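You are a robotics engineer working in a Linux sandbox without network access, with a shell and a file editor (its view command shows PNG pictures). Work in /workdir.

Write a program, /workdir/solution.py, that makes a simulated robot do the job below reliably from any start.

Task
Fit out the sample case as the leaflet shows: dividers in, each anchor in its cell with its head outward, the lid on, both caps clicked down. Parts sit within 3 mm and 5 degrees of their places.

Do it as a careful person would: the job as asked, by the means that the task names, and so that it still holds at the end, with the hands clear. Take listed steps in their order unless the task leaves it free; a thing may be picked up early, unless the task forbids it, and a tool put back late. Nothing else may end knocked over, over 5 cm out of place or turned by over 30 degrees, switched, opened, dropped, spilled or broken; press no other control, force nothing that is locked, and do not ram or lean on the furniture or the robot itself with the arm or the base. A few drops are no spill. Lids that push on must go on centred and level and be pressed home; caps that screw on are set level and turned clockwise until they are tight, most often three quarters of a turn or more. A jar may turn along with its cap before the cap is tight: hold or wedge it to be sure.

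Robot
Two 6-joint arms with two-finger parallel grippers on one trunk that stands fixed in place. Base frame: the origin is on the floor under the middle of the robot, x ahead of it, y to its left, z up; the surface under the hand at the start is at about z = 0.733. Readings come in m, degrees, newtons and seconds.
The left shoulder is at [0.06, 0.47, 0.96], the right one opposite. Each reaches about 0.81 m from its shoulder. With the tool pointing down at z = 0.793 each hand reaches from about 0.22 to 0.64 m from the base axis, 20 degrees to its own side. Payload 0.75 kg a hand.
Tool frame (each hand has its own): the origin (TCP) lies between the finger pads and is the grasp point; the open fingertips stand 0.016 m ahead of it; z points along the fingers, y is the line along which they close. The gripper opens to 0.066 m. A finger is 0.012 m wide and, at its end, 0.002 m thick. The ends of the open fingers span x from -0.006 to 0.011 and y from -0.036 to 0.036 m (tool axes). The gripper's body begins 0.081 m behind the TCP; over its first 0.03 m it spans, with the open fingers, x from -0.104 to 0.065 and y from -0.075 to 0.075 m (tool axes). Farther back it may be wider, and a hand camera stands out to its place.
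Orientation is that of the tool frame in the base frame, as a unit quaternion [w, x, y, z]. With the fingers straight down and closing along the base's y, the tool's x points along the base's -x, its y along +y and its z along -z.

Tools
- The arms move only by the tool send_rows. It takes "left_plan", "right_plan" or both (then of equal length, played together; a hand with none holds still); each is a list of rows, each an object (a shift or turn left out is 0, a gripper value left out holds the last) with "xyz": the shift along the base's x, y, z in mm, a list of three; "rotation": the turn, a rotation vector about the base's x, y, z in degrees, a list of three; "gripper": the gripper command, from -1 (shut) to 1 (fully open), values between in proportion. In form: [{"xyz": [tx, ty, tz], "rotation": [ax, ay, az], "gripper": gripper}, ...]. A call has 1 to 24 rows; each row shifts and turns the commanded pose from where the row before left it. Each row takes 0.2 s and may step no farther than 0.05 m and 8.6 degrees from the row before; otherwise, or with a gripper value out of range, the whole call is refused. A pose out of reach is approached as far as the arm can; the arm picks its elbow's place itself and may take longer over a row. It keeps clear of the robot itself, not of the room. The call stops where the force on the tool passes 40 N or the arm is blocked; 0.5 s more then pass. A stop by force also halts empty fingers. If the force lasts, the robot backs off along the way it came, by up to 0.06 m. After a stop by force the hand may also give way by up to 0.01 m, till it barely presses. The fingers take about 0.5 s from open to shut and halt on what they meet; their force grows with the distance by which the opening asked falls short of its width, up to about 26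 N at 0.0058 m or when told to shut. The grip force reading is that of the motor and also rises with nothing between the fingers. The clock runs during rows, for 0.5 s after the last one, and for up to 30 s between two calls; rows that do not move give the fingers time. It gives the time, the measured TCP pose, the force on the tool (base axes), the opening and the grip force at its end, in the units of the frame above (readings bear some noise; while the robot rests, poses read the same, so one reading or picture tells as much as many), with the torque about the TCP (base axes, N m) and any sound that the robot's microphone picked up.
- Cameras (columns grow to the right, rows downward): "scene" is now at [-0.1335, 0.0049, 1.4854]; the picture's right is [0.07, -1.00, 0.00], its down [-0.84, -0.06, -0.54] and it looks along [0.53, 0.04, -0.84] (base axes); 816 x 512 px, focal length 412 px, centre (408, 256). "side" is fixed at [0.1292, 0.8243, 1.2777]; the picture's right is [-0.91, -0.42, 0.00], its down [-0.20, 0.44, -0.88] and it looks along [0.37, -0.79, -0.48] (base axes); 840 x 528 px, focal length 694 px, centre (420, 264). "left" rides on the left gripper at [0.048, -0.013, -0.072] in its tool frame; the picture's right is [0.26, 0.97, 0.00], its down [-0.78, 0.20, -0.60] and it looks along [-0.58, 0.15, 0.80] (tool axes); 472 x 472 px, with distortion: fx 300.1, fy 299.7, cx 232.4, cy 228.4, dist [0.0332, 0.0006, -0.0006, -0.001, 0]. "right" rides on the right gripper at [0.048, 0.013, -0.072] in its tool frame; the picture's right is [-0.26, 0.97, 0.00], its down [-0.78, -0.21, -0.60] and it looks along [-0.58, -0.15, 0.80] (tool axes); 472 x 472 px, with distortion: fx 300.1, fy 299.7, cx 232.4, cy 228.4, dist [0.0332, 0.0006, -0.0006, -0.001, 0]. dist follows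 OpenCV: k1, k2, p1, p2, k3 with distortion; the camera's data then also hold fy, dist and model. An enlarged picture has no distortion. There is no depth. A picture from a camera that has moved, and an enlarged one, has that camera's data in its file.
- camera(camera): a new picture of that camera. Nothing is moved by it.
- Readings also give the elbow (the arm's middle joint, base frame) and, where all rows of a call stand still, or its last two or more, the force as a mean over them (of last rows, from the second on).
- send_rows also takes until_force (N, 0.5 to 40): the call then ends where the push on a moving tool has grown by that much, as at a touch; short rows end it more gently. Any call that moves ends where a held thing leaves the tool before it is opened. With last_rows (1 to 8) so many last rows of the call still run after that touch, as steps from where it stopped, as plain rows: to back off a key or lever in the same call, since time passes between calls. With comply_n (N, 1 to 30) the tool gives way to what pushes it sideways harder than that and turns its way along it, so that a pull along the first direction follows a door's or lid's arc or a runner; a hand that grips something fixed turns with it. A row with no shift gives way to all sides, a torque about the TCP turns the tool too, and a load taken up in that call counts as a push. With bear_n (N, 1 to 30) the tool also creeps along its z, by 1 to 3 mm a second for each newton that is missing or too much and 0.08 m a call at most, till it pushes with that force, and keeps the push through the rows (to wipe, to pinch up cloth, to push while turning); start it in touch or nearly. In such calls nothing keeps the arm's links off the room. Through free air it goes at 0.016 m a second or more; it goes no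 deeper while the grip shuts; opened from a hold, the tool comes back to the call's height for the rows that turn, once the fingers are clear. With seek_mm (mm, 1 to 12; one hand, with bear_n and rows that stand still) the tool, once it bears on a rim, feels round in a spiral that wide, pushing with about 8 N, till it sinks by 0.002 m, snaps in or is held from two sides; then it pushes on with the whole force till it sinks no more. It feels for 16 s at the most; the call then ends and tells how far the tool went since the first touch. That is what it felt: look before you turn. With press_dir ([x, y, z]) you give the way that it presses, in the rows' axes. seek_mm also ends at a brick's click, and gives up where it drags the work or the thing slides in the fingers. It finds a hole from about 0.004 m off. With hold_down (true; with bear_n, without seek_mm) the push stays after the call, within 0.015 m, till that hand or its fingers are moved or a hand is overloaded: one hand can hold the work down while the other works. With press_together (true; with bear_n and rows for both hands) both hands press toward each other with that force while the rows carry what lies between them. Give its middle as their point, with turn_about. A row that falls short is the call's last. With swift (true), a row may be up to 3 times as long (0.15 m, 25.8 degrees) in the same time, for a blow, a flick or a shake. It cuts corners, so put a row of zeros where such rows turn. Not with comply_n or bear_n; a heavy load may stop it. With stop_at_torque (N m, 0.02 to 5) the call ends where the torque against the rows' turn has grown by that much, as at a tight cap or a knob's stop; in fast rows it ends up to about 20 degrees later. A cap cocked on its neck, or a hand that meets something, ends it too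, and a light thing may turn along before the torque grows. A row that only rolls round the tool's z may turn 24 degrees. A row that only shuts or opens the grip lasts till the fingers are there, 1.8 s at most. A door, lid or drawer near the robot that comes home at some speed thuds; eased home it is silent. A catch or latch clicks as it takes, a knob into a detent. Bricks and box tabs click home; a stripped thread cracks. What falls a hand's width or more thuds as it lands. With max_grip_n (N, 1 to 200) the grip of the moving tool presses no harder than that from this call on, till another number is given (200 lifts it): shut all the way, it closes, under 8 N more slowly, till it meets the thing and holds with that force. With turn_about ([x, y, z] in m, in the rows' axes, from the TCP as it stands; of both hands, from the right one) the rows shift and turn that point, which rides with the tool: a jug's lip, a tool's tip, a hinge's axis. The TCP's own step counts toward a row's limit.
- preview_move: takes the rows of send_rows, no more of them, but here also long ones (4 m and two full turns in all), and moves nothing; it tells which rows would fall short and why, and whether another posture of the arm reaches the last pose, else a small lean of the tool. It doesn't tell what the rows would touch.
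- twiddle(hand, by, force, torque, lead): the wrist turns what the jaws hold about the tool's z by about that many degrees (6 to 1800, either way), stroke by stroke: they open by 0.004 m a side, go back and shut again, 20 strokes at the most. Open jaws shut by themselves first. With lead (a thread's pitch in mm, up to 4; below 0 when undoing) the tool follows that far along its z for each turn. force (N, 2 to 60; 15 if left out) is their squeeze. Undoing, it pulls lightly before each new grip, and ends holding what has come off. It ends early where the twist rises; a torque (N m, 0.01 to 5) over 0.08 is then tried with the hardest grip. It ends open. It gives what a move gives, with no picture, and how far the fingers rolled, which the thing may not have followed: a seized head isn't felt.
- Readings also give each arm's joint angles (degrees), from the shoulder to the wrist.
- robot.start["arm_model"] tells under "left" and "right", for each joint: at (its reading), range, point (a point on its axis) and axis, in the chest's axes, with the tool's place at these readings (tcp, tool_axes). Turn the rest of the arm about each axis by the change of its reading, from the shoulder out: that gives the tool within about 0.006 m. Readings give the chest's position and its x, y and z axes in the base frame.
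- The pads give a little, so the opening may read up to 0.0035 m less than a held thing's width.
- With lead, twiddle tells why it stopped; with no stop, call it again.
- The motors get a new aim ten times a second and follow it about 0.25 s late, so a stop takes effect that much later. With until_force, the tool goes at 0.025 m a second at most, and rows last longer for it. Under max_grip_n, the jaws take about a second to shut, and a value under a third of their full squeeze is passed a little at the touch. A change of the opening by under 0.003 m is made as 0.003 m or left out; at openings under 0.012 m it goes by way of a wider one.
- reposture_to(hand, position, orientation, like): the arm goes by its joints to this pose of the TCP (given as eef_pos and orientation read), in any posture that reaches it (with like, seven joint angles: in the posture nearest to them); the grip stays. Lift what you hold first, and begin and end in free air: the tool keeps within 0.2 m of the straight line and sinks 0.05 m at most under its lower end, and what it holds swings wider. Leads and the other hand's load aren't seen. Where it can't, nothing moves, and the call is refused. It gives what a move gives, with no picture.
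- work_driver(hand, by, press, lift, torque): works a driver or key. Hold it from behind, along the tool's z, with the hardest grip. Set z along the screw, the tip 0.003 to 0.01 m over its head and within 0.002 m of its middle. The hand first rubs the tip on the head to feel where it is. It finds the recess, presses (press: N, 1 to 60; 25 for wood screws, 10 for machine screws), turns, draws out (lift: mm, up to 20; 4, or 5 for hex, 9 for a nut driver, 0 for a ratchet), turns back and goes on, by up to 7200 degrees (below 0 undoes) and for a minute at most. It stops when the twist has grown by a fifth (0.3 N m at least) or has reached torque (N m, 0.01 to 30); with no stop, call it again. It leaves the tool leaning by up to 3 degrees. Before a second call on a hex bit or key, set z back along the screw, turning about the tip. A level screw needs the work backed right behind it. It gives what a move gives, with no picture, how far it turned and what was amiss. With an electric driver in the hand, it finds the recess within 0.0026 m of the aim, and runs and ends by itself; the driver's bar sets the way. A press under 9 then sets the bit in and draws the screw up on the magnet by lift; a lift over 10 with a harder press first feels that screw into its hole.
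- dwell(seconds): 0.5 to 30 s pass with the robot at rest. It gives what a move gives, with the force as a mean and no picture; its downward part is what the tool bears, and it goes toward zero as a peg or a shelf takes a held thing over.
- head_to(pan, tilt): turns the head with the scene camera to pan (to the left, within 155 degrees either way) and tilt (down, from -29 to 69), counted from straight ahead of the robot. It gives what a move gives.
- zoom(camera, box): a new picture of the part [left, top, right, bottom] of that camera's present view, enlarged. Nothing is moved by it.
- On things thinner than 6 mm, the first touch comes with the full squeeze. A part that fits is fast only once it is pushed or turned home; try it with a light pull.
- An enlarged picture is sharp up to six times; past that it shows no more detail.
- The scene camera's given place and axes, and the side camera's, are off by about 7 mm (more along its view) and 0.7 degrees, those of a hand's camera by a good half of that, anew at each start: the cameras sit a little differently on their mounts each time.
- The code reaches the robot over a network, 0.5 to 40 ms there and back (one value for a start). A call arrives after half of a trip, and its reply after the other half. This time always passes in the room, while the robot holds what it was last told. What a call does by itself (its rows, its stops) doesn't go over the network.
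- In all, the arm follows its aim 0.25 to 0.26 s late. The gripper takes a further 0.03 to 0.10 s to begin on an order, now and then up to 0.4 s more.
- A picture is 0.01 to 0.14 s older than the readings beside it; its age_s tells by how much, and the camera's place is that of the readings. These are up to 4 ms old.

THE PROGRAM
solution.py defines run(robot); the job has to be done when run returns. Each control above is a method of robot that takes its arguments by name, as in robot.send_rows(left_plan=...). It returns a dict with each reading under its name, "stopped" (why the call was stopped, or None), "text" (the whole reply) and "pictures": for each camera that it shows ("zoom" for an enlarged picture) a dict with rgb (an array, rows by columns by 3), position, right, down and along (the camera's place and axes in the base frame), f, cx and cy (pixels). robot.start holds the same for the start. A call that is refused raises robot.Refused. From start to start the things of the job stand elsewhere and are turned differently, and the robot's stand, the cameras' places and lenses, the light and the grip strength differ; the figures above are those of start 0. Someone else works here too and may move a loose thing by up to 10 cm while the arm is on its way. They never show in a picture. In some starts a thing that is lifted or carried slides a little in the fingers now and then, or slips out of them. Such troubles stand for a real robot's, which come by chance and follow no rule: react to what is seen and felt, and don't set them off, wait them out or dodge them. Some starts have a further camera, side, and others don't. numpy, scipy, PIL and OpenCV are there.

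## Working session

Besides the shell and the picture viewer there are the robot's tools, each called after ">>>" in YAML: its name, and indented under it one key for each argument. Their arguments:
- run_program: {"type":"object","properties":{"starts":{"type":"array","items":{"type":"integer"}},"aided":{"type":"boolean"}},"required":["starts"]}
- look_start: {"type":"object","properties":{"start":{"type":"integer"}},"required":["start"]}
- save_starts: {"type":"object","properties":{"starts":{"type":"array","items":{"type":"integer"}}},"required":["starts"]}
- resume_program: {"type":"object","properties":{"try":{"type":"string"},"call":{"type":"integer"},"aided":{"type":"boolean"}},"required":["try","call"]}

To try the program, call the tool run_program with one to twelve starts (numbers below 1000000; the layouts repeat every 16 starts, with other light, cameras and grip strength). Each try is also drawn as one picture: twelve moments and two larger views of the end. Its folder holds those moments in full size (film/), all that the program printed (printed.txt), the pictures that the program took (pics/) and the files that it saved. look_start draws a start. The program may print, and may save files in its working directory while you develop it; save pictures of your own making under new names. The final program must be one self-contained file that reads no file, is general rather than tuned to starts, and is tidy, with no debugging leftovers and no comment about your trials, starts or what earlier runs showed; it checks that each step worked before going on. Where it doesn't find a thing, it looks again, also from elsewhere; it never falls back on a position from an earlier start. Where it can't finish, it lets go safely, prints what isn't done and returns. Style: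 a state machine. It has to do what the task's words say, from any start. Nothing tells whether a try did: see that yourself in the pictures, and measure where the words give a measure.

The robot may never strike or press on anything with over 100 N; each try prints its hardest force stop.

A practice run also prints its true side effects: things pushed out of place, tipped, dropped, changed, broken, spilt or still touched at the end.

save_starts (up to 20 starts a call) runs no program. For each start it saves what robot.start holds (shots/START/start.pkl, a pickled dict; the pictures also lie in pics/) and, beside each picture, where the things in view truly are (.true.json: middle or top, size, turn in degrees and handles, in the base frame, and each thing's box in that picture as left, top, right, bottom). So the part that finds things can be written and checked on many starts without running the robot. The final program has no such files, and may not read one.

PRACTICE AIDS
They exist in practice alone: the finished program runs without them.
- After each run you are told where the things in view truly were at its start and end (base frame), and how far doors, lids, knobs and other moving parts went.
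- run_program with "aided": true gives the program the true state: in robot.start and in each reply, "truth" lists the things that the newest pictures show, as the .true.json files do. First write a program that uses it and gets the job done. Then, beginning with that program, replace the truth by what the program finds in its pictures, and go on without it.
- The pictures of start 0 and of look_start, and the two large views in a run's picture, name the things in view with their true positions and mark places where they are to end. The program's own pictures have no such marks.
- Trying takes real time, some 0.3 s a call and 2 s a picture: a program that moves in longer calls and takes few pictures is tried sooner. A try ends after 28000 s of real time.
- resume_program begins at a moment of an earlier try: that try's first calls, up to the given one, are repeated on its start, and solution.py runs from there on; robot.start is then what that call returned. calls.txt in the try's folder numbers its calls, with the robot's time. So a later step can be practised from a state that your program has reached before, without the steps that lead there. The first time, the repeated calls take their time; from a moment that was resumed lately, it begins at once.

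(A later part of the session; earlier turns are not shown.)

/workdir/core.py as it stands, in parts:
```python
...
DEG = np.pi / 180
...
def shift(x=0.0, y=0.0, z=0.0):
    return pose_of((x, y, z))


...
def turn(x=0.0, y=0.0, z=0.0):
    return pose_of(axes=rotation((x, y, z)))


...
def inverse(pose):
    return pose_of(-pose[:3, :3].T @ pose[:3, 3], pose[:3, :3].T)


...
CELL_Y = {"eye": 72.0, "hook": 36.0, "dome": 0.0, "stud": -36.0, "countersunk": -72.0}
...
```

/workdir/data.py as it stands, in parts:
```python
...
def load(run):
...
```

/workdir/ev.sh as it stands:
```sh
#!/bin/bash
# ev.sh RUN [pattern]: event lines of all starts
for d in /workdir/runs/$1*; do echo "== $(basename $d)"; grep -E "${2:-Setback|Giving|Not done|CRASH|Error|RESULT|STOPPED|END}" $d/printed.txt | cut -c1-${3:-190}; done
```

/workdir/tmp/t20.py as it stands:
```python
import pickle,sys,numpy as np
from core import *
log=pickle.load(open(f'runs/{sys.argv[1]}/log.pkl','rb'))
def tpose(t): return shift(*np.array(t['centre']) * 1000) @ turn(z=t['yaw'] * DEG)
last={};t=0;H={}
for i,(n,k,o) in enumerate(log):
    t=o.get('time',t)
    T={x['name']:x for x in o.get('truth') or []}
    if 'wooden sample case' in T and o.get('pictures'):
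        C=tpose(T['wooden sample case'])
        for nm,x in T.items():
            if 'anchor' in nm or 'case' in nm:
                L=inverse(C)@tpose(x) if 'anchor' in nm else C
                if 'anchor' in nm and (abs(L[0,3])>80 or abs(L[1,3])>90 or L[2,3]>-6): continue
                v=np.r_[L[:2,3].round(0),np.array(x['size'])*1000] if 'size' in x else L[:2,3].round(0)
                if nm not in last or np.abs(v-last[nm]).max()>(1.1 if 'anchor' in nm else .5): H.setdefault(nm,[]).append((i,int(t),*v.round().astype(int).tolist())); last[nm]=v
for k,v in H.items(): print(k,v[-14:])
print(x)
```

```bash
cd /workdir && for s in 1 6 7 8; do echo == $s; ./py tmp/t20.py 024_start$s | grep -E "hook|eye|case" | cut -c1-700; done; ./ev.sh 024 "SEATED.*(hook|eye)" 200
```

```text
== 1
wooden sample case [(0, 0, 553, 57, 271, 193, 50), (173, 245, 540, 60, 271, 193, 50), (175, 248, 513, 54, 271, 193, 50), (177, 250, 492, 48, 271, 193, 50), (179, 253, 471, 43, 271, 193, 50), (181, 255, 450, 40, 271, 193, 50), (183, 257, 434, 37, 271, 193, 50), (185, 260, 408, 34, 271, 193, 50), (187, 262, 392, 32, 271, 193, 50), (189, 264, 370, 28, 271, 193, 50), (191, 266, 350, 25, 271, 193, 50), (193, 268, 350, 24, 271, 193, 50), (262, 359, 350, 25, 271, 193, 50), (838, 1063, 349, 25, 271, 193, 50)]
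gold eye anchor [(492, 625, -56, 71, 24, 28, 99)]
gold hook anchor [(531, 669, -55, 32, 24, 29, 99), (757, 959, -54, 35, 24, 29, 99), (867, 1109, -53, 37, 24, 29, 99), (1114, 1441, -53, 31, 24, 29, 99), (1242, 1631, -53, 34, 24, 29, 99), (1250, 1640, -52, 37, 24, 29, 99)]
silver eye anchor [(691, 874, 55, 71, 24, 28, 99), (983, 1259, 56, 73, 24, 28, 99), (987, 1265, 56, 75, 24, 28, 99), (1148, 1495, 56, 73, 24, 28, 99), (1152, 1500, 55, 71, 24, 28, 99)]
silver hook anchor [(727, 923, 55, 39, 24, 29, 99), (991, 1269, 55, 41, 24, 29, 99), (1182, 1539, 54, 37, 24, 29, 99), (1471, 1957, 54, 42, 24, 29, 99)]
{'name': 'silver eye anchor', 'centre': [0.419, -0.031, 0.742], 'size': [0.024, 0.028, 0.099], 'yaw': -92.0, 'tilt': 85, 'foot_top_z': [0.726, 0.759]}
== 6
wooden sample case [(145, 203, 463, 78, 271, 193, 50), (147, 205, 455, 71, 271, 193, 50), (149, 207, 437, 63, 271, 193, 50), (151, 209, 422, 56, 271, 193, 50), (153, 211, 413, 54, 271, 193, 50), (155, 213, 398, 47, 271, 193, 50), (157, 215, 385, 42, 271, 193, 50), (159, 218, 371, 34, 271, 193, 50), (161, 220, 361, 31, 271, 193, 50), (227, 287, 361, 30, 271, 193, 50), (374, 455, 363, 32, 271, 193, 50), (382, 463, 363, 31, 271, 193, 50), (561, 688, 362, 31, 271, 193, 50), (688, 864, 363, 31, 271, 193, 50)]
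gold eye anchor [(437, 541, -56, 71, 24, 28, 99)]
gold hook anchor [(468, 576, -56, 30, 24, 29, 99), (934, 1222, -55, 33, 24, 29, 99), (942, 1231, -56, 35, 24, 29, 99), (1403, 1923, -55, 29, 24, 29, 99)]
silver eye anchor [(590, 729, 56, 73, 24, 28, 99), (843, 1077, 55, 75, 24, 28, 99), (1054, 1379, 55, 72, 24, 28, 99)]
silver hook anchor [(623, 776, 55, 39, 24, 29, 99), (865, 1109, 55, 41, 24, 29, 99), (1081, 1426, 54, 39, 24, 29, 99), (1085, 1432, 54, 37, 24, 29, 99), (1089, 1437, 53, 40, 24, 29, 99), (1173, 1571, 53, 38, 24, 29, 99), (1177, 1576, 53, 36, 24, 29, 99), (1403, 1923, 54, 41, 24, 29, 99)]
{'name': 'silver eye anchor', 'centre': [0.439, -0.016, 0.739], 'size': [0.024, 0.028, 0.099], 'yaw': -85.0, 'tilt': 85, 'foot_top_z': [0.723, 0.756]}
== 7
wooden sample case [(0, 0, 551, -8, 271, 193, 50), (215, 294, 539, -11, 271, 193, 50), (217, 297, 514, -3, 271, 193, 50), (219, 299, 494, 4, 271, 193, 50), (221, 302, 471, 10, 271, 193, 50), (223, 304, 455, 12, 271, 193, 50), (225, 307, 429, 18, 271, 193, 50), (227, 309, 415, 20, 271, 193, 50), (229, 311, 394, 24, 271, 193, 50), (231, 314, 374, 31, 271, 193, 50), (233, 316, 354, 34, 271, 193, 50), (235, 318, 352, 34, 271, 193, 50), (326, 425, 353, 35, 271, 193, 50)]
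gold eye anchor [(490, 621, -55, 73, 24, 28, 99)]
gold hook anchor [(525, 668, -54, 33, 24, 29, 99), (740, 962, -55, 31, 24, 29, 99), (997, 1340, -54, 36, 24, 29, 99), (1001, 1344, -55, 31, 24, 29, 99), (1094, 1495, -54, 34, 24, 29, 99), (1098, 1500, -55, 31, 24, 29, 99), (1162, 1605, -54, 34, 24, 29, 99), (1174, 1620, -55, 31, 24, 29, 99), (1207, 1687, -54, 35, 24, 29, 99), (1215, 1697, -54, 37, 24, 29, 99)]
silver eye anchor [(670, 859, 59, 76, 24, 28, 99), (705, 909, 58, 69, 24, 28, 99), (1174, 1620, 57, 71, 24, 28, 99)]
silver hook anchor [(705, 909, 55, 36, 24, 29, 99), (739, 962, 56, 39, 24, 29, 99), (741, 962, 55, 36, 24, 29, 99), (745, 974, 56, 39, 24, 29, 99), (922, 1227, 55, 36, 24, 29, 99), (938, 1247, 53, 36, 24, 29, 99), (1022, 1382, 53, 40, 24, 29, 99), (1126, 1545, 52, 37, 24, 29, 99)]
{'name': 'silver eye anchor', 'centre': [0.278, 0.086, 0.753], 'size': [0.024, 0.028, 0.099], 'yaw': 170.0, 'tilt': 85, 'foot_top_z': [0.732, 0.773]}
== 8
wooden sample case [(133, 176, 466, 38, 271, 193, 50), (135, 178, 453, 36, 271, 193, 50), (137, 180, 435, 33, 271, 193, 50), (139, 182, 419, 31, 271, 193, 50), (141, 184, 405, 29, 271, 193, 50), (143, 186, 389, 27, 271, 193, 50), (145, 188, 373, 25, 271, 193, 50), (147, 190, 358, 23, 271, 193, 50), (149, 192, 357, 23, 271, 193, 50), (153, 197, 356, 23, 271, 193, 50), (198, 262, 357, 24, 271, 193, 50), (202, 266, 358, 26, 271, 193, 50), (440, 545, 359, 26, 271, 193, 50), (499, 617, 358, 26, 271, 193, 50)]
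gold eye anchor [(440, 545, -57, 71, 24, 28, 99)]
gold hook anchor [(467, 575, -55, 32, 24, 29, 99), (1074, 1411, -54, 37, 24, 29, 99), (1241, 1671, -55, 35, 24, 29, 99)]
silver eye anchor [(604, 744, 56, 69, 24, 28, 99), (968, 1263, 55, 71, 24, 28, 99), (972, 1268, 56, 69, 24, 28, 99), (976, 1273, 56, 72, 24, 28, 99), (980, 1278, 56, 74, 24, 28, 99)]
silver hook anchor [(636, 787, 56, 40, 24, 29, 99), (871, 1111, 55, 42, 24, 29, 99), (1002, 1305, 55, 40, 24, 29, 99), (1006, 1310, 55, 38, 24, 29, 99), (1010, 1315, 55, 41, 24, 29, 99), (1110, 1456, 55, 39, 24, 29, 99), (1114, 1462, 55, 35, 24, 29, 99), (1122, 1473, 56, 37, 24, 29, 99), (1126, 1477, 55, 42, 24, 29, 99), (1193, 1596, 55, 38, 24, 29, 99), (1205, 1610, 55, 36, 24, 29, 99), (1313, 1770, 54, 42, 24, 29, 99)]
{'name': 'silver eye anchor', 'centre': [0.439, -0.018, 0.756], 'size': [0.024, 0.028, 0.099], 'yaw': -80.0, 'tilt': 85, 'foot_top_z': [0.74, 0.772]}
== 024_start1
 494  626 SEATED gold eye anchor [-0.3 -0.9 -0.  -0.3 -1.  -0. ] true [-1.2 -1.  -0.1]
 533  669 SEATED gold hook anchor [ 1.2 -2.  -0.   1.2 -3.  -0. ] true [ 0.4 -3.2 -0.1]
 693  874 SEATED silver eye anchor [-0.7 -0.7 -0.  -0.7 -0.6 -0. ] true [-0.3 -1.  -0.1]
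 729  923 SEATED silver hook anchor [-0.5  2.6  0.  -0.5  3.6  0. ] true [ 0.4  2.2 -0.1]
== 024_start11
 476  604 SEATED gold eye anchor [-1.  -1.7 -0.  -1.  -1.3 -0. ] true [-1.  -1.   0.9]
 507  645 SEATED gold hook anchor [-0. -2. -0.  0. -3. -0.] true [-0.  -2.2  0.9]
 663  844 SEATED silver eye anchor [-0.1 -1.5 -0.  -0.1 -1.1 -0. ] true [-0.  -1.  -0.1]
 712  901 SEATED silver hook anchor [1.1 2.6 0.  1.1 3.7 0. ] true [1.  3.2 0.9]
== 024_start3
== 024_start4
 450  580 SEATED gold eye anchor [ 0.4 -2.4 -0.   0.4 -5.  -0. ] true [ 0.  -4.  -0.1]
 481  627 SEATED gold hook anchor [ 0.3 -0.5 -0.   0.3 -4.  -0. ] true [-0.  -2.2 -0.1]
 674  890 SEATED silver eye anchor [ 3.   4.  -0.4  3.   3.1 -0.4] true [ 4.   4.  -0.1]
 716  947 SEATED silver hook anchor [-0.2 -0.7  0.  -0.2 -0.6  0. ] true [ 0.  -0.8 -0.1]
== 024_start6
 439  542 SEATED gold eye anchor [-0.1 -0.3 -0.  -0.1 -0.5 -0. ] true [-0.8 -0.8 -0.1]
 470  576 SEATED gold hook anchor [-0.6 -8.4 -0.  -0.4 -1.4 -0. ] true [-1.2 -5.2 -0.1]
 592  729 SEATED silver eye anchor [-0.3  0.   0.  -0.3 -0.4 -0. ] true [ 0.8  0.6 -0.1]
 625  776 SEATED silver hook anchor [-0.6  1.8  0.  -0.6  3.8  0. ] true [ 0.5  2.6 -0.1]
== 024_start7
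 492  622 SEATED gold eye anchor [ 0.3 -0.  -0.   0.4 -0.4 -0. ] true [0.2 1.1 0.9]
 527  669 SEATED gold hook anchor [ 0.8 -1.6  0.   0.9 -4.   0. ] true [ 0.6 -2.4 -0.1]
 672  859 SEATED silver eye anchor [ 2.6  4.1 -0.   2.6  3.4 -0. ] true [3.8 4.2 0.9]
 707  910 SEATED silver hook anchor [ 0.1 -0.3  0.   0.1 -0.5  0. ] true [ 0.4 -0.5 -0.1]
== 024_start8
 442  545 SEATED gold eye anchor [-0.9 -0.5 -0.  -0.9 -1.2 -0. ] true [-1.7 -1.4 -0.1]
 469  575 SEATED gold hook anchor [ 0.  -1.6 -0.   0.1 -3.2 -0. ] true [-0.1 -3.2 -0.1]
 606  744 SEATED silver eye anchor [ 0.7 -1.7 -0.   0.6 -4.9 -0. ] true [ 1.1 -3.1 -0.1]
 638  787 SEATED silver hook anchor [0.6 1.8 0.  0.6 3.3 0. ] true [ 1.1  2.8 -0.1]
== 024_start9
 430  544 SEATED gold eye anchor [ 0.4 -0.7 -0.   0.4 -1.2 -0. ] true [-0.1  0.   0.9]
 459  576 SEATED gold hook anchor [-0.3 -2.6 -0.  -0.3 -2.9 -0. ] true [-0.9 -3.2 -0.1]
 594  755 SEATED silver eye anchor [-1.1  3.7  0.  -1.1  4.5  0. ] true [ 0.3  3.3 -0.1]
 623  790 SEATED silver hook anchor [ 0.  -0.3 -0.   0.  -0.4 -0. ] true [ 0.6 -1.6 -0.1]
```

```bash
cd /workdir && awk '$1>=1320' runs/024_start6/printed.txt | grep -vE " (look|go) " | cut -c1-170 | head -60; cat > tmp/t30.py <<'E'
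import pickle,sys,numpy as np
from core import *
log=pickle.load(open(f'runs/{sys.argv[1]}/log.pkl','rb'))
a=int(sys.argv[2])
def tpose(t): return shift(*np.array(t['centre']) * 1000) @ turn(z=t['yaw'] * DEG)
t=0;last=None
for i,(n,k,o) in enumerate(log):
    t=o.get('time',t)
    if i<a: continue
    if o.get('heard'): print(i,int(t),'HEARD',o['heard'])
    T={x['name']:x for x in o.get('truth') or []}
    if 'wooden sample case' in T and o.get('pictures'):
        C=tpose(T['wooden sample case'])
        s=[]
        for m in ('gold','silver'):
            for h in CELL_Y:
                nm=f'{m} {h} anchor'
                s.append('%2d'%round((inverse(C)@tpose(T[nm]))[1,3]-CELL_Y[h]) if nm in T else ' .')
        s=' '.join(s)+' case %s %s'%(T['wooden sample case']['centre'],T['wooden sample case']['yaw'])
        if s!=last and k.get('camera')=='scene': print(i,int(t),k.get('camera'),s); last=s
E
./py tmp/t30.py 024_start6 1320
```

```text
1320 1800 X roll ax1 v1 silver dom r lean 0 gap 3.8 want 0.0: -2.9(-0.8 5.5) 0.6(0.6 -0.5) end [0.1 0.1] case 0.0
1327 1819 INSPECT x [ 0.2  0.6  2.5  1.2  1.  -0.6 -2.3 -0.  -0.4  0.3] y [ 0.2 -0.3 -1.9 -0.1 -0.8 -1.6 -1.7  0.3  0.2  0. ] not seated ['lid', 'first cap', 'second cap'
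1327 1819    TRUE x [-0.8  0.3  2.9  1.4  1.5 -0.4 -2.  -0.2  0.   0.3] y [-0.8 -0.3 -2.5 -0.5 -1.8 -1.3 -2.1  0.2 -0.  -0.2]
1327 1819 SEAT lid right [18.  0.]
1338 1843   gap 0 -> 11.5 26.2
1368 1879   sink (15.700000000000003, 8.700000000000003) [ 0.4  1.3 13.2  1.7  1.4 14.3]
1380 1894   sink (15.700000000000003, 8.700000000000003) [ 0.4  1.3 13.1  1.3  1.4 14.7]
1401 1919   sink (15.700000000000003, 8.700000000000003) [-0.8 -0.3 10.6  0.3 -0.2 12.1]
1405 1924   sink (2.700000000000003,) [0.3 1.2 5.8 0.5 1.2 7.2]
1409 1929   sink (-1,) [-1.1 -0.6  0.8 -0.9 -0.5  0.5]
1410 1933   gap 29.5 -> 29.7 0.1
1414 1935 SEATED lid [ 0.5 -1.   0.   0.5 -0.8 -0. ] true None
1414 1935 SEAT first cap right [0. 0.]
1434 1960   gap 0 -> 18.9 26.1
1449 1978   sink (12.200000000000003, 5.200000000000003) [0.4 0.9 8.1 0.3 0.9 8.1]
1453 1982   sink (-0.7999999999999972,) [ 0.1  1.3  2.2 -0.1  1.2  2.2]
1457 1986   sink (-1,) [ 0.   1.3  2.2 -0.   1.3  2.2]
1460 1993   pressed 5 None [374.44 -86.9   63.7 ] [[377.1, -82.0, 785.8], [377.1, -82.5, 786.5], [377.3, -82.3, 786.5]] [-1.2, -1.8, 8.2]
1461 1994   gap 32.9 -> 32.9 0.1
1465 1996 SEATED first cap [-1.1 -0.2 -0.  -1.1 -0.2 -0. ] true None
1481 2019   pressed 14 None [372.9  -88.16  74.96] [[374.1, -83.5, 797.1], [375.9, -83.7, 798.1], [375.9, -83.7, 798.1]] [-2.0, -1.2, 16.1]
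1482 2022    SOUND heard: snap
1484 2024   pressed 22 None [372.48 -89.34  74.  ] [[375.5, -83.6, 796.5], [375.6, -83.8, 796.8], [375.5, -84.9, 797.1]] [7.9, 8.9, 21.9]
1488 2026 CLICKED first cap right None [-0.9  0.1 -0.  -0.9  0.1 -0. ]
1488 2026 SEAT second cap left [0. 0.]
1500 2045   gap 0 -> 18.9 25.9
1514 2061   sink (12.200000000000003, 5.200000000000003) [ 0.2 -0.8  6.2  0.1 -0.7  6.2]
1518 2066   sink (-0.7999999999999972,) [ 0.3 -1.2  2.   0.3 -1.2  2. ]
1522 2070   sink (-1,) [ 0.3 -1.2  2.   0.3 -1.2  2. ]
1525 2076   pressed 5 None [350.17 151.83  63.04] [[351.6, 147.0, 785.5], [351.6, 147.1, 785.9], [351.5, 147.3, 786.2]] [3.0, -2.8, 7.4]
1526 2077   gap 32.9 -> 32.9 0.1
1530 2079 SEATED second cap [1.2 0.  0.  1.2 0.  0. ] true None
1544 2098    SOUND heard: snap
1546 2101   pressed 14 None [346.35 150.53  72.94] [[348.0, 146.6, 796.3], [348.3, 146.7, 796.6], [348.3, 146.7, 796.6]] [-0.8, 1.2, 15.4]
1550 2103 CLICKED second cap left None [ 1.1 -0.1  0.   1.1 -0.1  0. ]
1555 2110 INSPECT x [ 0.1 -0.1  2.5  1.2  1.  -0.7 -2.7 -0.2 -0.5  0.3] y [ 0.1 -6.1 -2.2 -0.3 -1.  -1.7  4.3  0.5  0.2 -0.1] not seated [] [ 0.9 -0.9 -0.   0.9 -0.9  0. 
1555 2110    TRUE x [-0.8 -0.3  2.9  1.4  1.5 -0.4 -2.4 -0.2  0.   0.3] y [-0.8 -6.3 -2.5 -0.5 -1.8 -1.3  4.   0.2 -0.  -0.2]
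1556 2121 RESULT undone []
1556 2121 END wall 3204 cpu 695
1325 1819 scene -1 -1 -3 -1 -2 -1 -1  0  0  0 case [0.363, 0.031, 0.747] -84.0
1404 1923 scene -1 -7 -3 -1 -2 -1  5  0  0  0 case [0.363, 0.031, 0.747] -84.0
1482 2021 HEARD snap
1544 2098 HEARD snap
```

```bash
cd /workdir && cat src/85_plans.py
```

```text
# ---------------------------------------------------------------------------------------------- plans

Plan = collections.namedtuple("Plan", "arm part grasp target final")
Plan.__doc__ = "Which arm takes which part how, and its target: a seat in the case if final, else a pose on the table."

MAX_STRAIN = 1.13


class Planner:
    """Chooses grasps, places and ways that the arms can manage without touching anything else."""

    def __init__(self, bench):
        self.bench, self.arms = bench, bench.arms
        self.palm = palm_shape().wireframe(14)
        self.fingers = {k: finger_shape(k, BLACK).wireframe(4) for k in (-1, 1)}

    def free_arms(self):
        return [arm for arm in self.arms if not arm.held]

    def hand_points(self, gap):
        return np.vstack([self.palm] + [points + [0, k * gap / 2, 0] for k, points in self.fingers.items()])

    def clearance(self, points, ignore=(), limit=20.0):
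        """How near the points come to the things on the table and to the robot's platform."""
        return min(body.shape.distance(apply(inverse(body.world()), points), limit)
                   for body in self.bench.scenery() + [self.bench.platform] if body not in ignore)

    def effort(self, arm, pose, gap, ignore):
        """What speaks against holding the hand so: strain and lack of room."""
        strain = arm.chain.strain(pose)
        if strain > MAX_STRAIN:
            return np.inf
        points = apply(pose, self.hand_points(gap))
        room = min(self.clearance(points, ignore), points[:len(self.palm), 2].min())
        return strain ** 2 + max(0, 1 - room / 8) ** 2 * 3 if room > 0 else np.inf

    def picks(self, part, grasps, count=100, ignore=()):
        """The cheapest ways to get at a part, each as its cost, the arm and the grasp."""
        for arm in self.arms:
            if arm.held is part:
                return [(0, arm, arm.plan.grasp._replace(pose=inverse(part.world()) @ arm.hand.pose))]
        picks = []
        for grasp, arm in itertools.product(sorted(grasps, key=lambda grasp: grasp.cost), self.free_arms()):
            if len(picks) == count and grasp.cost > picks[-1][0]:
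                break
            cost = grasp.cost + self.effort(arm, part.world() @ grasp.pose, grasp.gap, [part, *ignore])
            if cost < np.inf:
                picks = sorted(picks + [(cost, arm, grasp)], key=first)[:count]
        return picks

    def plans(self, part, targets, final):
        """Yields the ways to take a part to targets, given as (handicap, pose), the easiest first.

        The poses are seats in the case if final, else they are counted from the table.
        """
        picks = self.picks(part, part.grasps(final), 100 if final else 16)
        options = sorted(((cost + handicap, arm, grasp, target) for cost, arm, grasp in picks
                          for handicap, target in targets), key=first)
        ready = []
        for cost, arm, grasp, target in options:
            while ready and ready[0][0] <= cost:
                yield ready.pop(0)[1]
            if final:
                put = raised(part.hand_for(self.bench.case.world() @ target, grasp.pose), 24)
            else:
                put = part.hand_for(target, grasp.pose)
            cost += self.effort(arm, put, grasp.width if final else grasp.gap, [part])
            cost += 0.03 * norm(difference(put, part.world() @ grasp.pose)[3:])
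            if cost < np.inf:
                ready = sorted(ready + [(cost, Plan(arm, part, grasp, target, final))], key=first)
        yield from (plan for _, plan in ready)

    def seats_for(self, part, case_pose):
        """The free seats for a part. Of two loose caps, each gets the pin on its side."""
        seats = self.bench.free_seats(part)
        if isinstance(part, Cap) and all(cap.found for cap in self.bench.caps):
            side = part.middle()[1] - np.mean([cap.middle()[1] for cap in self.bench.caps])
            return [max(seats, key=lambda seat: side * (case_pose @ seat)[1, 3])]
        return seats

    def seat_plan(self, part, seats=None):
        seats = seats or self.seats_for(part, self.bench.case.pose)
        return next(self.plans(part, [(0, seat @ symmetry) for seat in seats for symmetry in part.symmetries], True), None)

    def touch_plan(self, part):
        """A way to put the fingertips on a part that is in its seat."""
        for _, arm, grasp in self.picks(part, part.touches()):
            return Plan(arm, part, grasp, next(filter(part.sits_in, part.seats)), True)
        raise Setback(f"no hand reaches the {part.name}")

    def viewpoint(self):
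        """An arm that is to look into the case, and the pose of its hand for that."""
        case = self.bench.case
        for _, arm, grasp in self.picks(case, case.viewpoints(), 1):
            return arm, case.world() @ grasp.pose
        raise Setback("no hand can look into the case")

    def free_places(self, part, keep_clear):
        """Poses on the table, with handicaps, in which a part is easy to take and off the patches to keep clear."""
        taken = np.float32(~self.bench.table)
        taken[:cells_of([225, 0])[0]] = 1
        for other in self.bench.found():
            if other is not part:
                paint(taken, other.corners(12 if other.shape.high[2] > 25 else 0), 1)
        for points in keep_clear:
            paint(taken, points, 1)
        room = cv2.distanceTransform(np.uint8(taken == 0), cv2.DIST_L2, 5) * GRID_STEP
        spots = np.array(list(itertools.product(range(260, 720, 10), range(-600, 601, 10))), float)
        stretch = np.min([np.linalg.norm(spots - arm.chain.shoulder[:2], axis=1) for arm in self.arms], axis=0)
        way = np.linalg.norm(spots - part.middle()[:2], axis=1)
        places = []
        for yaw in np.arange(-180, 180, 30) * DEG:
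            lie = turn(z=yaw_of(part.world()) + yaw) @ part.lies[0]
            line = apply(lie, np.linspace(*part.ends(), 7))[:, :2]
            free = np.minimum(room[cells_of(spots[:, None] + line)].min(axis=1) + 10, room[cells_of(spots)])
            cost = way / 500 + np.maximum(0, 50 - free) / 15 + np.maximum(0, stretch - 490) / 60
            cost[(free < 30) | (way < 25) | (stretch > 700) | (stretch < 240)] = np.inf
            while cost.min() < np.inf:
                places.append((cost.min(), shift(*spots[cost.argmin()]) @ lie))
                cost[np.linalg.norm(spots - spots[cost.argmin()], axis=1) < 55] = np.inf
        return places

    def aside_plan(self, part, case_poses, keep_clear=()):
        """A way to set a part down so that it can go on to one of its seats once the case is in its last pose.

        Failing that, it is a way to bring the part nearer, or to remove a neighbour that keeps the hands from it.
        """
        case, lid = self.bench.case, self.bench.lid
        if not self.picks(part, part.grasps(False), 1):
            neighbour, hand = self.hindrance(part, len(keep_clear))
            return self.aside_plan(neighbour, case_poses, [*keep_clear, hand])
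        places = self.free_places(part, [*keep_clear, *(apply(pose, patch(PIN_X + 20, CASE_Y + 20)) for pose in case_poses)])
        if isinstance(part, Cap) and lid.parent is case:
            places += [(1, lid.world() @ shift(x, y, LID_PANE) @ turn(z=yaw * DEG))
                       for x in (-40, 40) for y in (-50, 50) for yaw in range(0, 360, 30)]
        seats, fallback, dead_ends = self.seats_for(part, case_poses[-1]), None, []
        for plan in self.plans(part, places, False):
            if all(norm(difference(plan.target, other) / spread(150, 150, 30, 40, 40, 40)) > 1 for other in dead_ends):
                with part.imagined_at(plan.target), case.imagined_at(case_poses[-1]):
                    if self.seat_plan(part, seats):
                        return plan
                fallback = fallback or plan
                dead_ends += [plan.target @ symmetry for symmetry in part.symmetries]
        if not fallback:
            raise Setback(f"there is no place for the {part.name}")
        return fallback

    def hindrance(self, part, depth):
        """The small part that lies most in the way of taking a part, and the points of the hand that would take it."""
        others = [other for other in self.bench.scenery()
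                  if isinstance(other, (Anchor, Cap)) and other.parent is None and other is not part]
        picks = self.picks(part, part.grasps(False), 1, others)
        if not picks or depth > 2:
            raise Setback(f"no hand reaches the {part.name}")
        _, _, grasp = picks[0]
        hand = apply(part.world() @ grasp.pose, self.hand_points(grasp.gap))
        return min(others, key=lambda other: other.shape.distance(apply(inverse(other.world()), hand), 20)), hand

    def route(self, arm, goal):
        """Waypoints to a goal: up, across at the lowest height that is clear, and down."""
        points, start = self.hand_points(arm.gap), arm.hand.pose
        if arm.held:
            points = np.vstack([points, apply(arm.grip.pose @ arm.held.pose, arm.held.bounds)])
        for height in (65, 90, 120, 160):
            ends = [arm.within_reach(raised(pose, max(0, height - apply(pose, points)[:, 2].min())))
                    for pose in (start, goal)]
            poses = [arm.chain.forward(joints)[0] for joints in arm.path(ends[1:], 40, ends[0])]
            if self.clearance(np.vstack([apply(pose, points) for pose in poses])) > 14:
                break
        return ends

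    # Moving the case

    def case_stretch(self, pose):
        """How far the arms must stretch, leaning the hands a little, to fill the case at a pose."""
        def stretch(part_middles, points, give):
            arm = min(self.arms, key=lambda arm: norm(arm.chain.shoulder - np.mean(part_middles, axis=0)))
            offsets = np.abs(apply(inverse(pose), arm.chain.shoulder) - points)[:, :2]
            return np.linalg.norm(np.maximum(offsets - give, 0), axis=1).max()

        bench = self.bench
        return max(stretch([anchor.middle() for anchor in bench.anchors[:1]], patch(55.5, 72), (55, 0)),
                   stretch([bench.rack.middle()], patch(0, 54), (55, 0)),
                   stretch([bench.rack.middle()], patch(0, 0), (0, 35)))

    def case_way(self):
        """The poses through which to slide the case into reach, and the small parts that lie in that way."""
        bench, start = self.bench, self.bench.case.world()
        others = [part for part in bench.found() if bench.case not in part.lineage()]
        outlines = [apply(part.world(), part.bounds[part.bounds[:, 2] == part.shape.low[2]]) for part in others]
        points, firsts = np.vstack(outlines), np.cumsum([0] + [len(outline) for outline in outlines[:-1]])
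        small = np.array([isinstance(part, (Anchor, Cap)) for part in others])

        def gaps(pose):
            return np.minimum.reduceat(Case.distances(apply(inverse(pose), points)), firsts)

        def cost_of(goal, margin=0):
            cells, feet = apply(goal, patch(55.5, 72)), apply(goal, patch(CASE_X - 30 - margin, CASE_Y - 35 - margin))
            if cells[:, 0].min() < 274 - margin or not bench.table[cells_of(feet)].all():
                return np.inf
            return max(self.case_stretch(goal), 545) + norm(difference(goal, start) / spread(40, 40, 40, 10, 10, 10))

        goals = [shift(x, y) @ turn(z=yaw_of(start) + yaw * DEG)
                 for x in range(345, 430, 8) for y in range(-80, 101, 10) for yaw in range(-90, 91, 10)]
        best, margins = (cost_of(start, 12) - 8, [start], []), np.minimum(gaps(start) - 2, 12)
        for cost, goal in sorted(((cost_of(goal), goal) for goal in goals), key=first):
            if cost >= best[0]:
                break
            for lag, swerve in ((1, 0), (2, 0), (0.6, 0), (1, -40), (1, 40)):
                way = [shift(y=swerve * np.sin(t * np.pi))
                       @ moved(start, difference(goal, start) * np.repeat([t, t ** lag], 3)) for t in np.arange(11) / 10]
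                blocking = (np.min([gaps(pose) for pose in way], axis=0) < margins) | (gaps(goal) < 20)
                total = cost + 4 * blocking.sum() + abs(lag - 1) + abs(swerve) / 10
                if total < best[0] and not np.any(blocking & ~small):
                    best = total, way, list(itertools.compress(others, blocking))
        return best[1:]

    def case_plan(self, way):
        """The hold on a wall of the case with which an arm gets farthest along a way, and that part of the way."""
        case, options = self.bench.case, []
        for arm, grasp in itertools.product(self.free_arms(), case.grasps(False)):
            count = next((i for i, pose in enumerate(way) if arm.chain.stretch(pose @ grasp.pose) > 595), len(way))
            if count > 2:
                lever = np.cross(grasp.pose[:3, 3], unit((inverse(way[0]) @ way[count - 1] @ grasp.pose - grasp.pose)[:3, 3]))
                options.append((grasp.cost + abs(lever[2]) / 80 + (len(way) - count) / 2, arm, grasp, count))
        best_cost, best = np.inf, None
        for cost, arm, grasp, count in sorted(options, key=first):
            for i in (0, count - 1, count // 2):
                if cost < best_cost:
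                    with case.imagined_at(way[i]):
                        cost += self.effort(arm, way[i] @ grasp.pose, grasp.gap, [case]) / 2
            if cost < best_cost:
                best_cost, best = cost, Plan(arm, case, grasp, way[:count], False)
        if not best:
            raise Setback("no hand reaches the case")
        return best
```

```bash
cd /workdir && cat src/80_bench.py; cat tmp/common.py
```

```text
# ---------------------------------------------------------------------------------------------- bench

TILES = [box((x, x + 390), (y, y + 440), (0, 40)) for x in (150, 500) for y in (-640, -220, 200)]
HAND_PLAY = spread(2, 2, 2, 0.6, 0.6, 0.6)
SLIPS = [shift(x=x) @ turn(y=angle * DEG) for x in (0, -11, 11) for angle in (0, -7, 7, -15, 15, -25, 25)][1:]
SEEN = 0.5  # the share of its outline by which a thing counts as seen


class Bench:
    """Knows where the things on the table are, and keeps that up to date by looking."""

    def __init__(self, link, arms):
        self.link, self.arms = link, arms
        self.leaflet, self.case = Leaflet("leaflet", leaflet_shape()), Case("case", case_shape())
        self.rack, self.lid = Rack("rack", rack_shape()), Lid("lid", lid_shape())
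        self.dividers = [Divider(self.rack, slot) for slot in range(5)]
        self.anchors = [Anchor(metal, head) for metal in CELL_X for head in CELL_Y]
        self.caps = [Cap(f"{which} cap", cap_shape()) for which in ("first", "second")]
        self.kit = [*self.dividers, *self.anchors, self.lid, *self.caps]
        self.parts = [self.leaflet, self.case, self.rack, *self.kit]
        self.table, self.levelled, self.label_seen = None, False, False
        self.link.act("head_to", pan=0, tilt=52)
        picture = self.link.picture("scene")
        self.camera = Camera("scene", picture, raised(given_pose(picture), -USUAL_TABLE_HEIGHT))
        self.platform = Body("platform", platform_shape(), inverse(given_pose(picture)), self.camera)
        View(self.camera, picture)

    def found(self):
        return [part for part in self.parts if part.known()]

    def scenery(self):
        return [part for part in self.found() if all(part is not arm.held for arm in self.arms)]

    def group(self, part):
        """A part and what lies in it."""
        return [other for other in self.parts if other is part or other.found and other.parent is part]

    def free_seats(self, part):
        return [seat for seat in part.seats
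                if not any(type(other) is type(part) and other.sits_in(seat) for other in self.kit if other is not part)]

    def bodies(self):
        return self.found() + [self.platform] + [body for arm in self.arms for body in arm.bodies]

    def close_up(self, points):
        return View(self.camera, self.link.picture("scene", self.camera.box_around(points)))

    def case_views(self, arms):
        """Close-ups of the case by the head's camera and by those of parked arms."""
        views = [self.close_up(self.case.corners(35))]
        self.follow(self.case, views[0])
        for arm in arms:
            arm.update()
            view = arm.view(apply(self.case.world(), box((-135, 135), (-100, 100), (0, 70))))
            if self.locate_hand(arm, view, 600):
                views.append(view)
        return views

    # Finding things

    def survey(self):
        """Looks over the whole table with the head's camera."""
        overview = Overview([self.close_up(tile) for tile in TILES], self.table)
        self.confirm([part for part in self.scenery() if part.parent is None], overview.views)
        if not self.case.found:
            self.find(self.case, overview)
        if self.case.found and all(arm.calibrated for arm in self.arms):
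            self.inspect()
        self.find_missing(overview)

    def confirm(self, parts, views):
        """Forgets the things that should be in sight and are not."""
        fits = [Fit(views, self.group(part), self.bodies(), {part: part.play * 4}, 4) for part in parts]
        for part, fit in zip(parts, fits):
            if len(fit.misfits()) > 20 and fit.share() < SEEN:
                fit.undo()
                part.found = False

    def inspect(self, closely=False):
        """Looks into the case from three sides: at its label, at what should be there, and for what has gone missing.

        Only when a hand looks in closely are things forgotten that don't show.
        """
        views = self.case_views(self.arms)
        hands = {view.camera.parent: HAND_PLAY for view in views[1:]}
        Fit(views, self.scenery(), self.bodies(), {self.case: self.case.play, **hands}, 3)
        if not any(anchor.seated() for anchor in self.anchors):
            self.read_label(views)
        for part in self.kit:
            if part.found and part.parent is self.case:
                fit = self.refit_in_case(part, views)
                part.found = not closely or len(fit.misfits()) < 20 or fit.share() > SEEN
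        for part in self.kit:
            if not part.found:
                self.find_in_case(part, views)

    def read_label(self, views):
        """Turns the case's frame, if need be, so that the label is on its -y wall."""
        votes = 0
        for side, view in itertools.product((-1, 1), views):
            spots = apply(self.case.world(), box(range(-50, 51, 4), [side * CASE_Y], (12, 15, 22, 25)))
            local = apply(inverse(view.camera.world()), spots)
            pixels = view.pixels(local)
            seen = view.contains(pixels, 2) & (np.abs(view.cast(pixels, self.bodies())[0] - local[:, 2]) < 1)
            facing = side * unit((inverse(self.case.world()) @ view.camera.world())[:3, 3] - [0, side * CASE_Y, 0])[1]
            if seen.sum() > 30 and facing > 0.2:
                red = view.tints(view.sample(pixels[None, seen]))[0, :, :2].sum(axis=1) > 0.5
                votes += side * facing * np.clip(red.mean() / 0.25 - 1, -1, 2)
        self.label_seen = self.label_seen or abs(votes) > 0.1
        if votes > 0.1:
            for part in self.parts:
                if part.parent is self.case:
                    part.pose = HALF_TURN @ part.pose
            self.case.pose = self.case.pose @ HALF_TURN

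    def find_in_case(self, part, views):
        results = [(0.6, part.pose, part.parent, False)]
        for seat in self.free_seats(part):
            part.pose, part.parent, part.found = seat, self.case, True
            fit = self.refit_in_case(part, views)
            results.append((fit.share() * (fit.matches() > 25), part.pose, self.case, True))
        _, part.pose, part.parent, part.found = max(results, key=first)

    def refit_in_case(self, part, views):
        """Fits a part that is in the case. It is taken to rest at its seat's height unless it shows to be stuck higher."""
        last = part.pose
        if not part.seated():
            part.pose = min(part.seats, key=lambda seat: norm(part.miss(seat)))
        fit = self.refit(part, part, views, part.play * 6, [], part.strays)
        resting, part.pose = part.pose, last
        perched = self.refit(part, part, views, spread(3, 3, 4, 3, 3, 2), [], part.perches if fit.share() < 0.6 else [])
        if not part.seated() and perched.share() > max(SEEN, fit.share() + 0.1):
            return perched
        part.pose = resting
        return fit

    def find_missing(self, overview):
        for part in (self.case, self.rack, self.lid, self.leaflet):
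            if not part.found:
                self.find(part, overview)
        if not self.levelled:
            self.level(overview)
        racked = [divider for divider in self.dividers if divider.parent is self.rack and self.rack.found]
        for divider in racked:
            divider.found = True
        self.confirm(racked, overview.views)
        for metal in CELL_X:
            self.find_anchors([a for a in self.anchors if a.metal == metal and not a.found], overview)
        for cap in self.caps:
            if not cap.found:
                self.find(cap, overview)

    def level(self, overview):
        """Corrects the head camera's height and tilt so that the big things lie flat on the table."""
        free = {part: spread(20, 20, rz=2) if part.parent is None else spread(2, 0.3) for part in self.found()}
        for reach in (6, 3):
            Fit(overview.views, [part for part in self.found() if part is not self.leaflet], self.bodies(),
                {**free, self.camera: spread(3, 3, 15, 1, 1, 1)}, reach)
        overview.layers.clear()
        self.table = overview.table = overview.find_table()
        self.levelled = True

    def try_poses(self, part, poses, views):
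        """Fits a part that is not found yet from some poses. Gives the best share of its outline seen, and that pose."""
        targets, free = self.group(part), {part: spread(8, 8, rz=6)}
        if not self.levelled:
            free[self.camera] = spread(0, 0, 15)
        reaches, results = (25, 12, 4) if part.shape.high[1] > 50 else (12, 4), []
        for pose in poses:
            part.place(pose)
            fits = [Fit(views, targets, self.bodies() + targets, free, reach) for reach in reaches]
            pose, sight, eye = part.pose, part.middle() - self.camera.pose[:3, 3], self.camera.pose[2, 3]
            fits[0].undo()
            parallax = sight[:2] / sight[2] * (eye - self.camera.pose[2, 3])
            results.append((fits[-1].share(), shift(*parallax) @ pose))
        return max(results, key=first)

    def find(self, part, overview):
        """Seeks a part by its own colours, and then as anything that covers as much of the table."""
        plan = [apply(inverse(part.world()), member.corners()) * [1, 1, 0] for member in self.group(part)]
        spots = (spot for pattern in (part.pattern, [(ANY_COLOUR, plan)])
                 for spot, _ in overview.search(pattern, part.height, self.bodies(), 3, part.turns))
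        best = SEEN, part.pose, part.parent, False
        for spot in spots:
            share, pose = self.try_poses(part, [spot @ lie for lie in part.lies], overview.views)
            if part is self.rack:
                share, pose = self.try_poses(part, [pose @ shift(y=k * RACK_PITCH) for k in (-1, 0, 1)], overview.views)
            best = max(best, (share, pose, None, True), key=first)
            if share > 0.7:
                break
        _, part.pose, part.parent, part.found = best
        self.label_seen &= part is not self.case or any(anchor.seated() for anchor in self.anchors)

    def find_anchors(self, anchors, overview):
        """Finds anchors of one metal, and tells them apart by their outlines."""
        if not anchors:
            return
        spots = overview.search(anchors[0].pattern, Anchor.height, self.bodies(), len(anchors) + 1, Anchor.turns)
        results = []
        for spot, _ in spots:
            views = overview.views
            if views[0].camera is self.camera:
                views = [self.close_up(apply(spot, patch(60, 20)))]
            results.append([self.try_poses(anchor, [spot @ lie for lie in anchor.lies], views) for anchor in anchors])
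        shares = np.array([[share for share, _ in row] for row in results]).reshape(-1, len(anchors))
        for row, column in zip(*linear_sum_assignment(-np.maximum(shares, 0.6))):
            anchors[column].pose, anchors[column].found = results[row][column][1], shares[row, column] > 0.6

    # Looking from a hand

    def locate_hand(self, arm, view, depth=200):
        """Fits a hand's pose to what its camera sees at about that depth. Tells whether it fitted."""
        doubt, predicted = arm.calibration.doubt(arm.drive.joints()), arm.hand.pose
        deviations = np.repeat([np.sqrt(np.trace(doubt[k:k + 3, k:k + 3]) / 3) for k in (0, 3)], 3)
        reach = min(25.0, 2.5 * (deviations[0] + depth * deviations[3]))
        guesses = np.random.default_rng(0).multivariate_normal(np.zeros(6), 2 * doubt, 24 if deviations[0] > 4 else 0)
        results = []
        for guess in [np.zeros(6), *guesses]:
            arm.hand.pose = moved(predicted, guess)
            for distance in (reach, 8) if reach > 8 else (reach,):
                fit = Fit([view], self.scenery(), self.bodies(), {arm.hand: deviations}, distance)
            results.append((fit.share(), arm.hand.pose))
            if fit.share() > 0.7:
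                break
        share, pose = max(results, key=first)
        arm.hand.pose = pose if share > 0.4 else predicted
        return share > 0.4

    def refit(self, part, frame, views, play, guesses, far_guesses=()):
        """Fits a part by moving a frame, from where that is and from guesses around it. Gives the best fit."""
        start, results = frame.pose, []
        for guess, enough in [(g, 0.93) for g in (np.eye(4), *guesses)] + [(g, 0.7) for g in far_guesses]:
            if results and max(results, key=first)[0] > enough:
                break
            frame.pose = start @ guess
            for reach in (5, 3):
                fit = Fit(views, [part], self.bodies(), {frame: play}, reach)
            results.append((fit.share() - 0.01 * bool(results), frame.pose, fit))
        _, frame.pose, fit = max(results, key=first)
        return fit

    def follow(self, part, view):
        """Refits a thing that may have shifted a little on the table, in a view of the head's camera."""
        before, results = part.pose, []
        for reach in (3, 12, 25):
            part.pose = before
            Fit([view], [part], self.bodies(), {part: spread(reach, reach, rz=reach / 3)}, reach)
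            fit = Fit([view], [part], self.bodies(), {part: spread(1, 1, rz=0.3)}, 3)
            if len(fit.misfits()) < 20 or fit.share() > 0.72:
                return
            results.append((fit.share(), part.pose))
        share, part.pose = max(results, key=first)
        if share < SEEN:
            part.pose = before
            raise Setback(f"the {part.name} is not where it was")

    def look(self, arm, part=None):
        """Measures the hand, the part that it holds or is about to take, and what lies around them."""
        around = arm.hand.pose[:3, 3] if part is None else part.middle()
        at_case = part is not None and norm(around - self.case.middle()) < 170
        views = [arm.view()] + (self.case_views([other for other in self.arms if other is not arm]) if at_case else
                                [self.close_up(apply(shift(*around[:2], 30), patch(130, 200)))])
        free = {other: other.play for other in self.scenery()}
        free.update({view.camera.parent: HAND_PLAY for view in views if view.camera is not self.camera})
        if not self.locate_hand(arm, views[0]) and part is None:
            raise Setback(f"the {arm.side} camera does not see what it should")
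        if part is not None:
            if part is arm.held:
                fit = self.refit(part, arm.grip, views, spread(3, 0.4, 3, 1, 4, 0.5), SLIDES, SLIPS)
                free[arm.grip] = spread(1, 0.3, 1, 0.5, 1, 0.3)
            elif part.parent is self.case:
                fit = self.refit_in_case(part, views)
            else:
                fit = self.refit(part, part, views, part.play * 6, part.strays)
            if fit.share() < 0.4:
                raise Setback(f"the {part.name} is not where it was")
        fit = Fit(views, self.found(), self.bodies(), free, 3)
        arm.seen_at(fit.covariance(arm.hand))
        return fit

    def search(self, arm):
        """Looks for missing things with the camera of a hand."""
        view = arm.view()
        self.locate_hand(arm, view)
        overview = Overview([view])
        self.table = overview.table = overview.table | self.table
        self.find_missing(overview)




def _look(s,f,arm,part=None):
    say('look',arm.side[0],part.name if part else '',*['%.2f'%v for v in [f.share(p,c) for p in (None,part) for c in (arm.camera,s.camera,s.arms[arm is s.arms[0]].camera)]],'dh',(difference(arm.hand.pose,s._h)/U).round(1),*(('grip',(difference(arm.grip.pose,PINCH)/U).round(1)) if arm.held else ())); overlay(f,'')
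hook(Bench,'look',after=_look,before=lambda s,arm,part=None:setattr(s,'_h',arm.hand.pose))
hook(Arm,'go',after=lambda s,r,*g,**k:say('  go',g[-1][:3,3].round(0),'miss',(difference(s.hand.pose,g[-1])/U).round(1)))
hook(Arm,'set_gap',after=lambda s,r,g:say('  gap',round(g,1),'->',round(s.gap,1),s.drive.reading('finger_force')))
hook(Arm,'press',after=lambda s,r,g:say('  pressed',g,r,s.hand.pose[:3,3],[(np.array(l[2][s.side+'_eef_pos'])*1000).round(1).tolist() for l in RB.log[-3:]],RB.log[-3][2][s.side+'_force']))
hook(Worker,'sink',after=lambda s,r,p,*h:say('  sink',h,s.miss(p).round(1).ravel()))
def true_of(part):
    if not RB.truth: return
    C=tpose(RB.truth['wooden sample case']); C[2,3]=RB.truth['wooden sample case']['foot_top_z'][0]*1000
    T=RB.whites if 'long' in part.name else [RB.truth.get({'cross divider':'red cross divider'}.get(part.name,part.name))]
    if T[0] is None: return
    me=apply(inverse(B.case.world()),part.middle()); L=min((inverse(C)@tpose(t) for t in T),key=lambda L:norm(L[:3,3]-me))
    return min(((L[:3,3]-apply(s,(part.shape.low+part.shape.high)/2)).round(1) for s in part.seats),key=norm)
def seen_of(p): return min((p.miss(s) for s in p.seats),key=norm).round(1).ravel() if p.parent is B.case and p.found else None
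hook(Worker,'seat',after=lambda s,r,p:say('SEATED',p.part.name,seen_of(p.part),'true',true_of(p.part)),before=lambda s,p:say('SEAT',p.part.name,p.arm.side,(np.arcsin(p.grasp.pose[2,:2])/DEG).round()))
hook(Worker,'set_aside',before=lambda s,p:say('ASIDE',p.part.name,p.arm.side,p.part.middle().round(),(np.arcsin(p.grasp.pose[2,:2])/DEG).round(),p.target[:3,3].round()))
hook(Worker,'slide_case',before=lambda s,p:say('SLIDE',p.arm.side,p.grasp.pose[:3,3].round(),len(p.target),[(*t[:2,3].round().tolist(),round(yaw_of(t)/DEG)) for t in (p.target[0],p.target[-1])]))
hook(Worker,'roll_to_centre',before=lambda s,p:setattr(s,'_o',(p.part.off_centre().round(1),true_of(p.part))),after=lambda s,r,p:say('ROLLED',p.part.name,p.arm.side,p.grasp.gap,*s._o,'->',Anchor.off_centre(p.part).round(1),true_of(p.part)))
hook(Worker,'click_down',after=lambda s,r,p:say('CLICKED',p.part.name,p.arm.side,r,seen_of(p.part)))
hook(Bench,'survey',before=lambda s:snap(s,'survey'),after=lambda s,r:say('SURVEY missing',[p.name for p in s.parts if not p.known()],'case',s.case.pose[:2,3].round(),round(yaw_of(s.case.pose)/DEG),s.label_seen,RB.truth.get('wooden sample case',{}).get('yaw')))
def _insp(s,r,**k):
    A=[a for a in s.anchors if a.seated()]
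    if A: say('INSPECT x',np.array([a.off_centre()[0] for a in A]).round(1),'y',np.array([a.off_centre()[1] for a in A]).round(1),'not seated',[p.name for p in s.kit if not p.seated()][:4],*[seen_of(p) for p in s.kit[-3:] if p.parent is s.case])
    if A and RB.truth: say('   TRUE x',np.array([true_of(a)[0] for a in A]),'y',np.array([true_of(a)[1] for a in A]))
hook(Bench,'inspect',before=lambda s,**k:snap(s,'inspect'),after=_insp)
hook(Bench,'search',before=lambda s,a:snap(s,'search',a.side),after=lambda s,r,a:say('SEARCH',a.side,'missing',[p.name for p in s.parts if not p.known()]))
def _init(s,r,rb):
    global B,P,W,J
    J,B,P,W=s,s.bench,s.planner,s.worker
hook(Job,'__init__',after=_init)
hook(Job,'run',after=lambda s,r:say('RESULT undone',[p.name for p in s.undone()]))
```

```bash
cd /workdir && grep -vE " (look|go) " runs/024_start3/printed.txt | cut -c1-170 | head -70
```

```text
  26   15 SURVEY missing [] case [527. -31.] -91 False -91.0
  65   88 SURVEY missing [] case [527. -31.] -91 True -91.0
  65   88 ASIDE gold stud anchor left [375. 146.  10.] [0. 0.] [460. 450.  10.]
  81  114   gap 0 -> 13.4 24.1
  89  127   gap 30.0 -> 30.4 0.0
  92  129 ASIDE silver dome anchor left [295. 170.  10.] [0. 0.] [320. 230.  10.]
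 101  144   gap 0 -> 13.4 23.4
 109  157   gap 30.0 -> 30.4 0.0
 112  159 ASIDE second cap left [358.  38.   9.] [0. 0.] [560. 420.   0.]
 124  177   gap 0 -> 18.9 23.9
 131  189   gap 36 -> 35.9 0.1
 145  200 SURVEY missing [] case [527. -31.] -91 True -91.0
 145  200 SLIDE left [-28. -92.  33.] 11 [(527.0, -31.0, -91), (353.0, 30.0, -91)]
 183  248   gap 0 -> 9.2 24.4
 207  275   gap 26 -> 26.0 0.0
 222  289 SURVEY missing [] case [352.  29.] -91 True -91.0
 222  289 SEAT cross divider right [0. 0.]
 245  318   gap 0 -> 2.0 24.2
 260  334   sink (32.0, 25.0) [-0.4 -1.7 26.2 -0.4 -2.  24.2]
 264  337   sink (19.0,) [ 0.4 -0.7 24.4  0.4 -0.2 19.4]
 268  341   sink (-1,) [-0.6  1.2 26.6 -2.1  0.1  3.6]
 271  345   pressed 5 None [348.42  30.33  54.04] [[353.5, 25.1, 788.5], [353.2, 24.8, 788.5], [353.5, 25.2, 790.5]] [-5.1, -8.7, 8.9]
 272  347   gap 16.0 -> 16.1 0.1
 276  348 SEATED cross divider [-0.6 -1.1 -0.   0.6 -1.1  0. ] true [-1.  -1.  14.5]
 276  348 SEAT long divider 1 right [0. 0.]
 289  370   gap 0 -> 2.2 24.0
Setback: the right arm can't take the pose for the long divider 1.
 329  415 SURVEY missing [] case [352.  29.] -91 True -91.0
 329  415 SEAT cross divider left [0. 0.]
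Setback: the cross divider is not where it was.
 347  436 SURVEY missing [] case [352.  29.] -91 True -91.0
 347  436 SEAT cross divider left [0. 0.]
Setback: the cross divider is not where it was.
 365  457 SURVEY missing [] case [352.  29.] -91 True -91.0
 365  457 SEAT cross divider left [0. 0.]
Setback: the cross divider is not where it was.
 383  478 SURVEY missing [] case [352.  29.] -91 True -91.0
 383  478 SEAT cross divider left [0. 0.]
Setback: the cross divider is not where it was.
 401  498 SURVEY missing [] case [352.  29.] -91 True -91.0
 401  498 SEAT cross divider left [0. 0.]
Setback: the cross divider is not where it was.
 419  519 SURVEY missing [] case [352.  29.] -91 True -91.0
 419  519 SEAT cross divider left [0. 0.]
Setback: the cross divider is not where it was.
 436  539 SURVEY missing [] case [352.  29.] -91 True -91.0
 436  539 SEAT cross divider left [0. 0.]
Setback: the cross divider is not where it was.
 457  563 SURVEY missing [] case [352.  29.] -91 True -91.0
Giving up: could not seat the cross divider.
 461  575   gap 17 -> 17.2 0.0
Not done: cross divider, long divider 1, long divider 2, long divider 3, long divider 4, gold eye anchor, gold hook anchor, gold dome anchor, gold stud anchor, gold count
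 463  582 RESULT undone ['cross divider', 'long divider 1', 'long divider 2', 'long divider 3', 'long divider 4', 'gold eye anchor', 'gold hook anchor', 'gold dome anchor
 463  582 END wall 755 cpu 121



                                                                                                                                                                          
```

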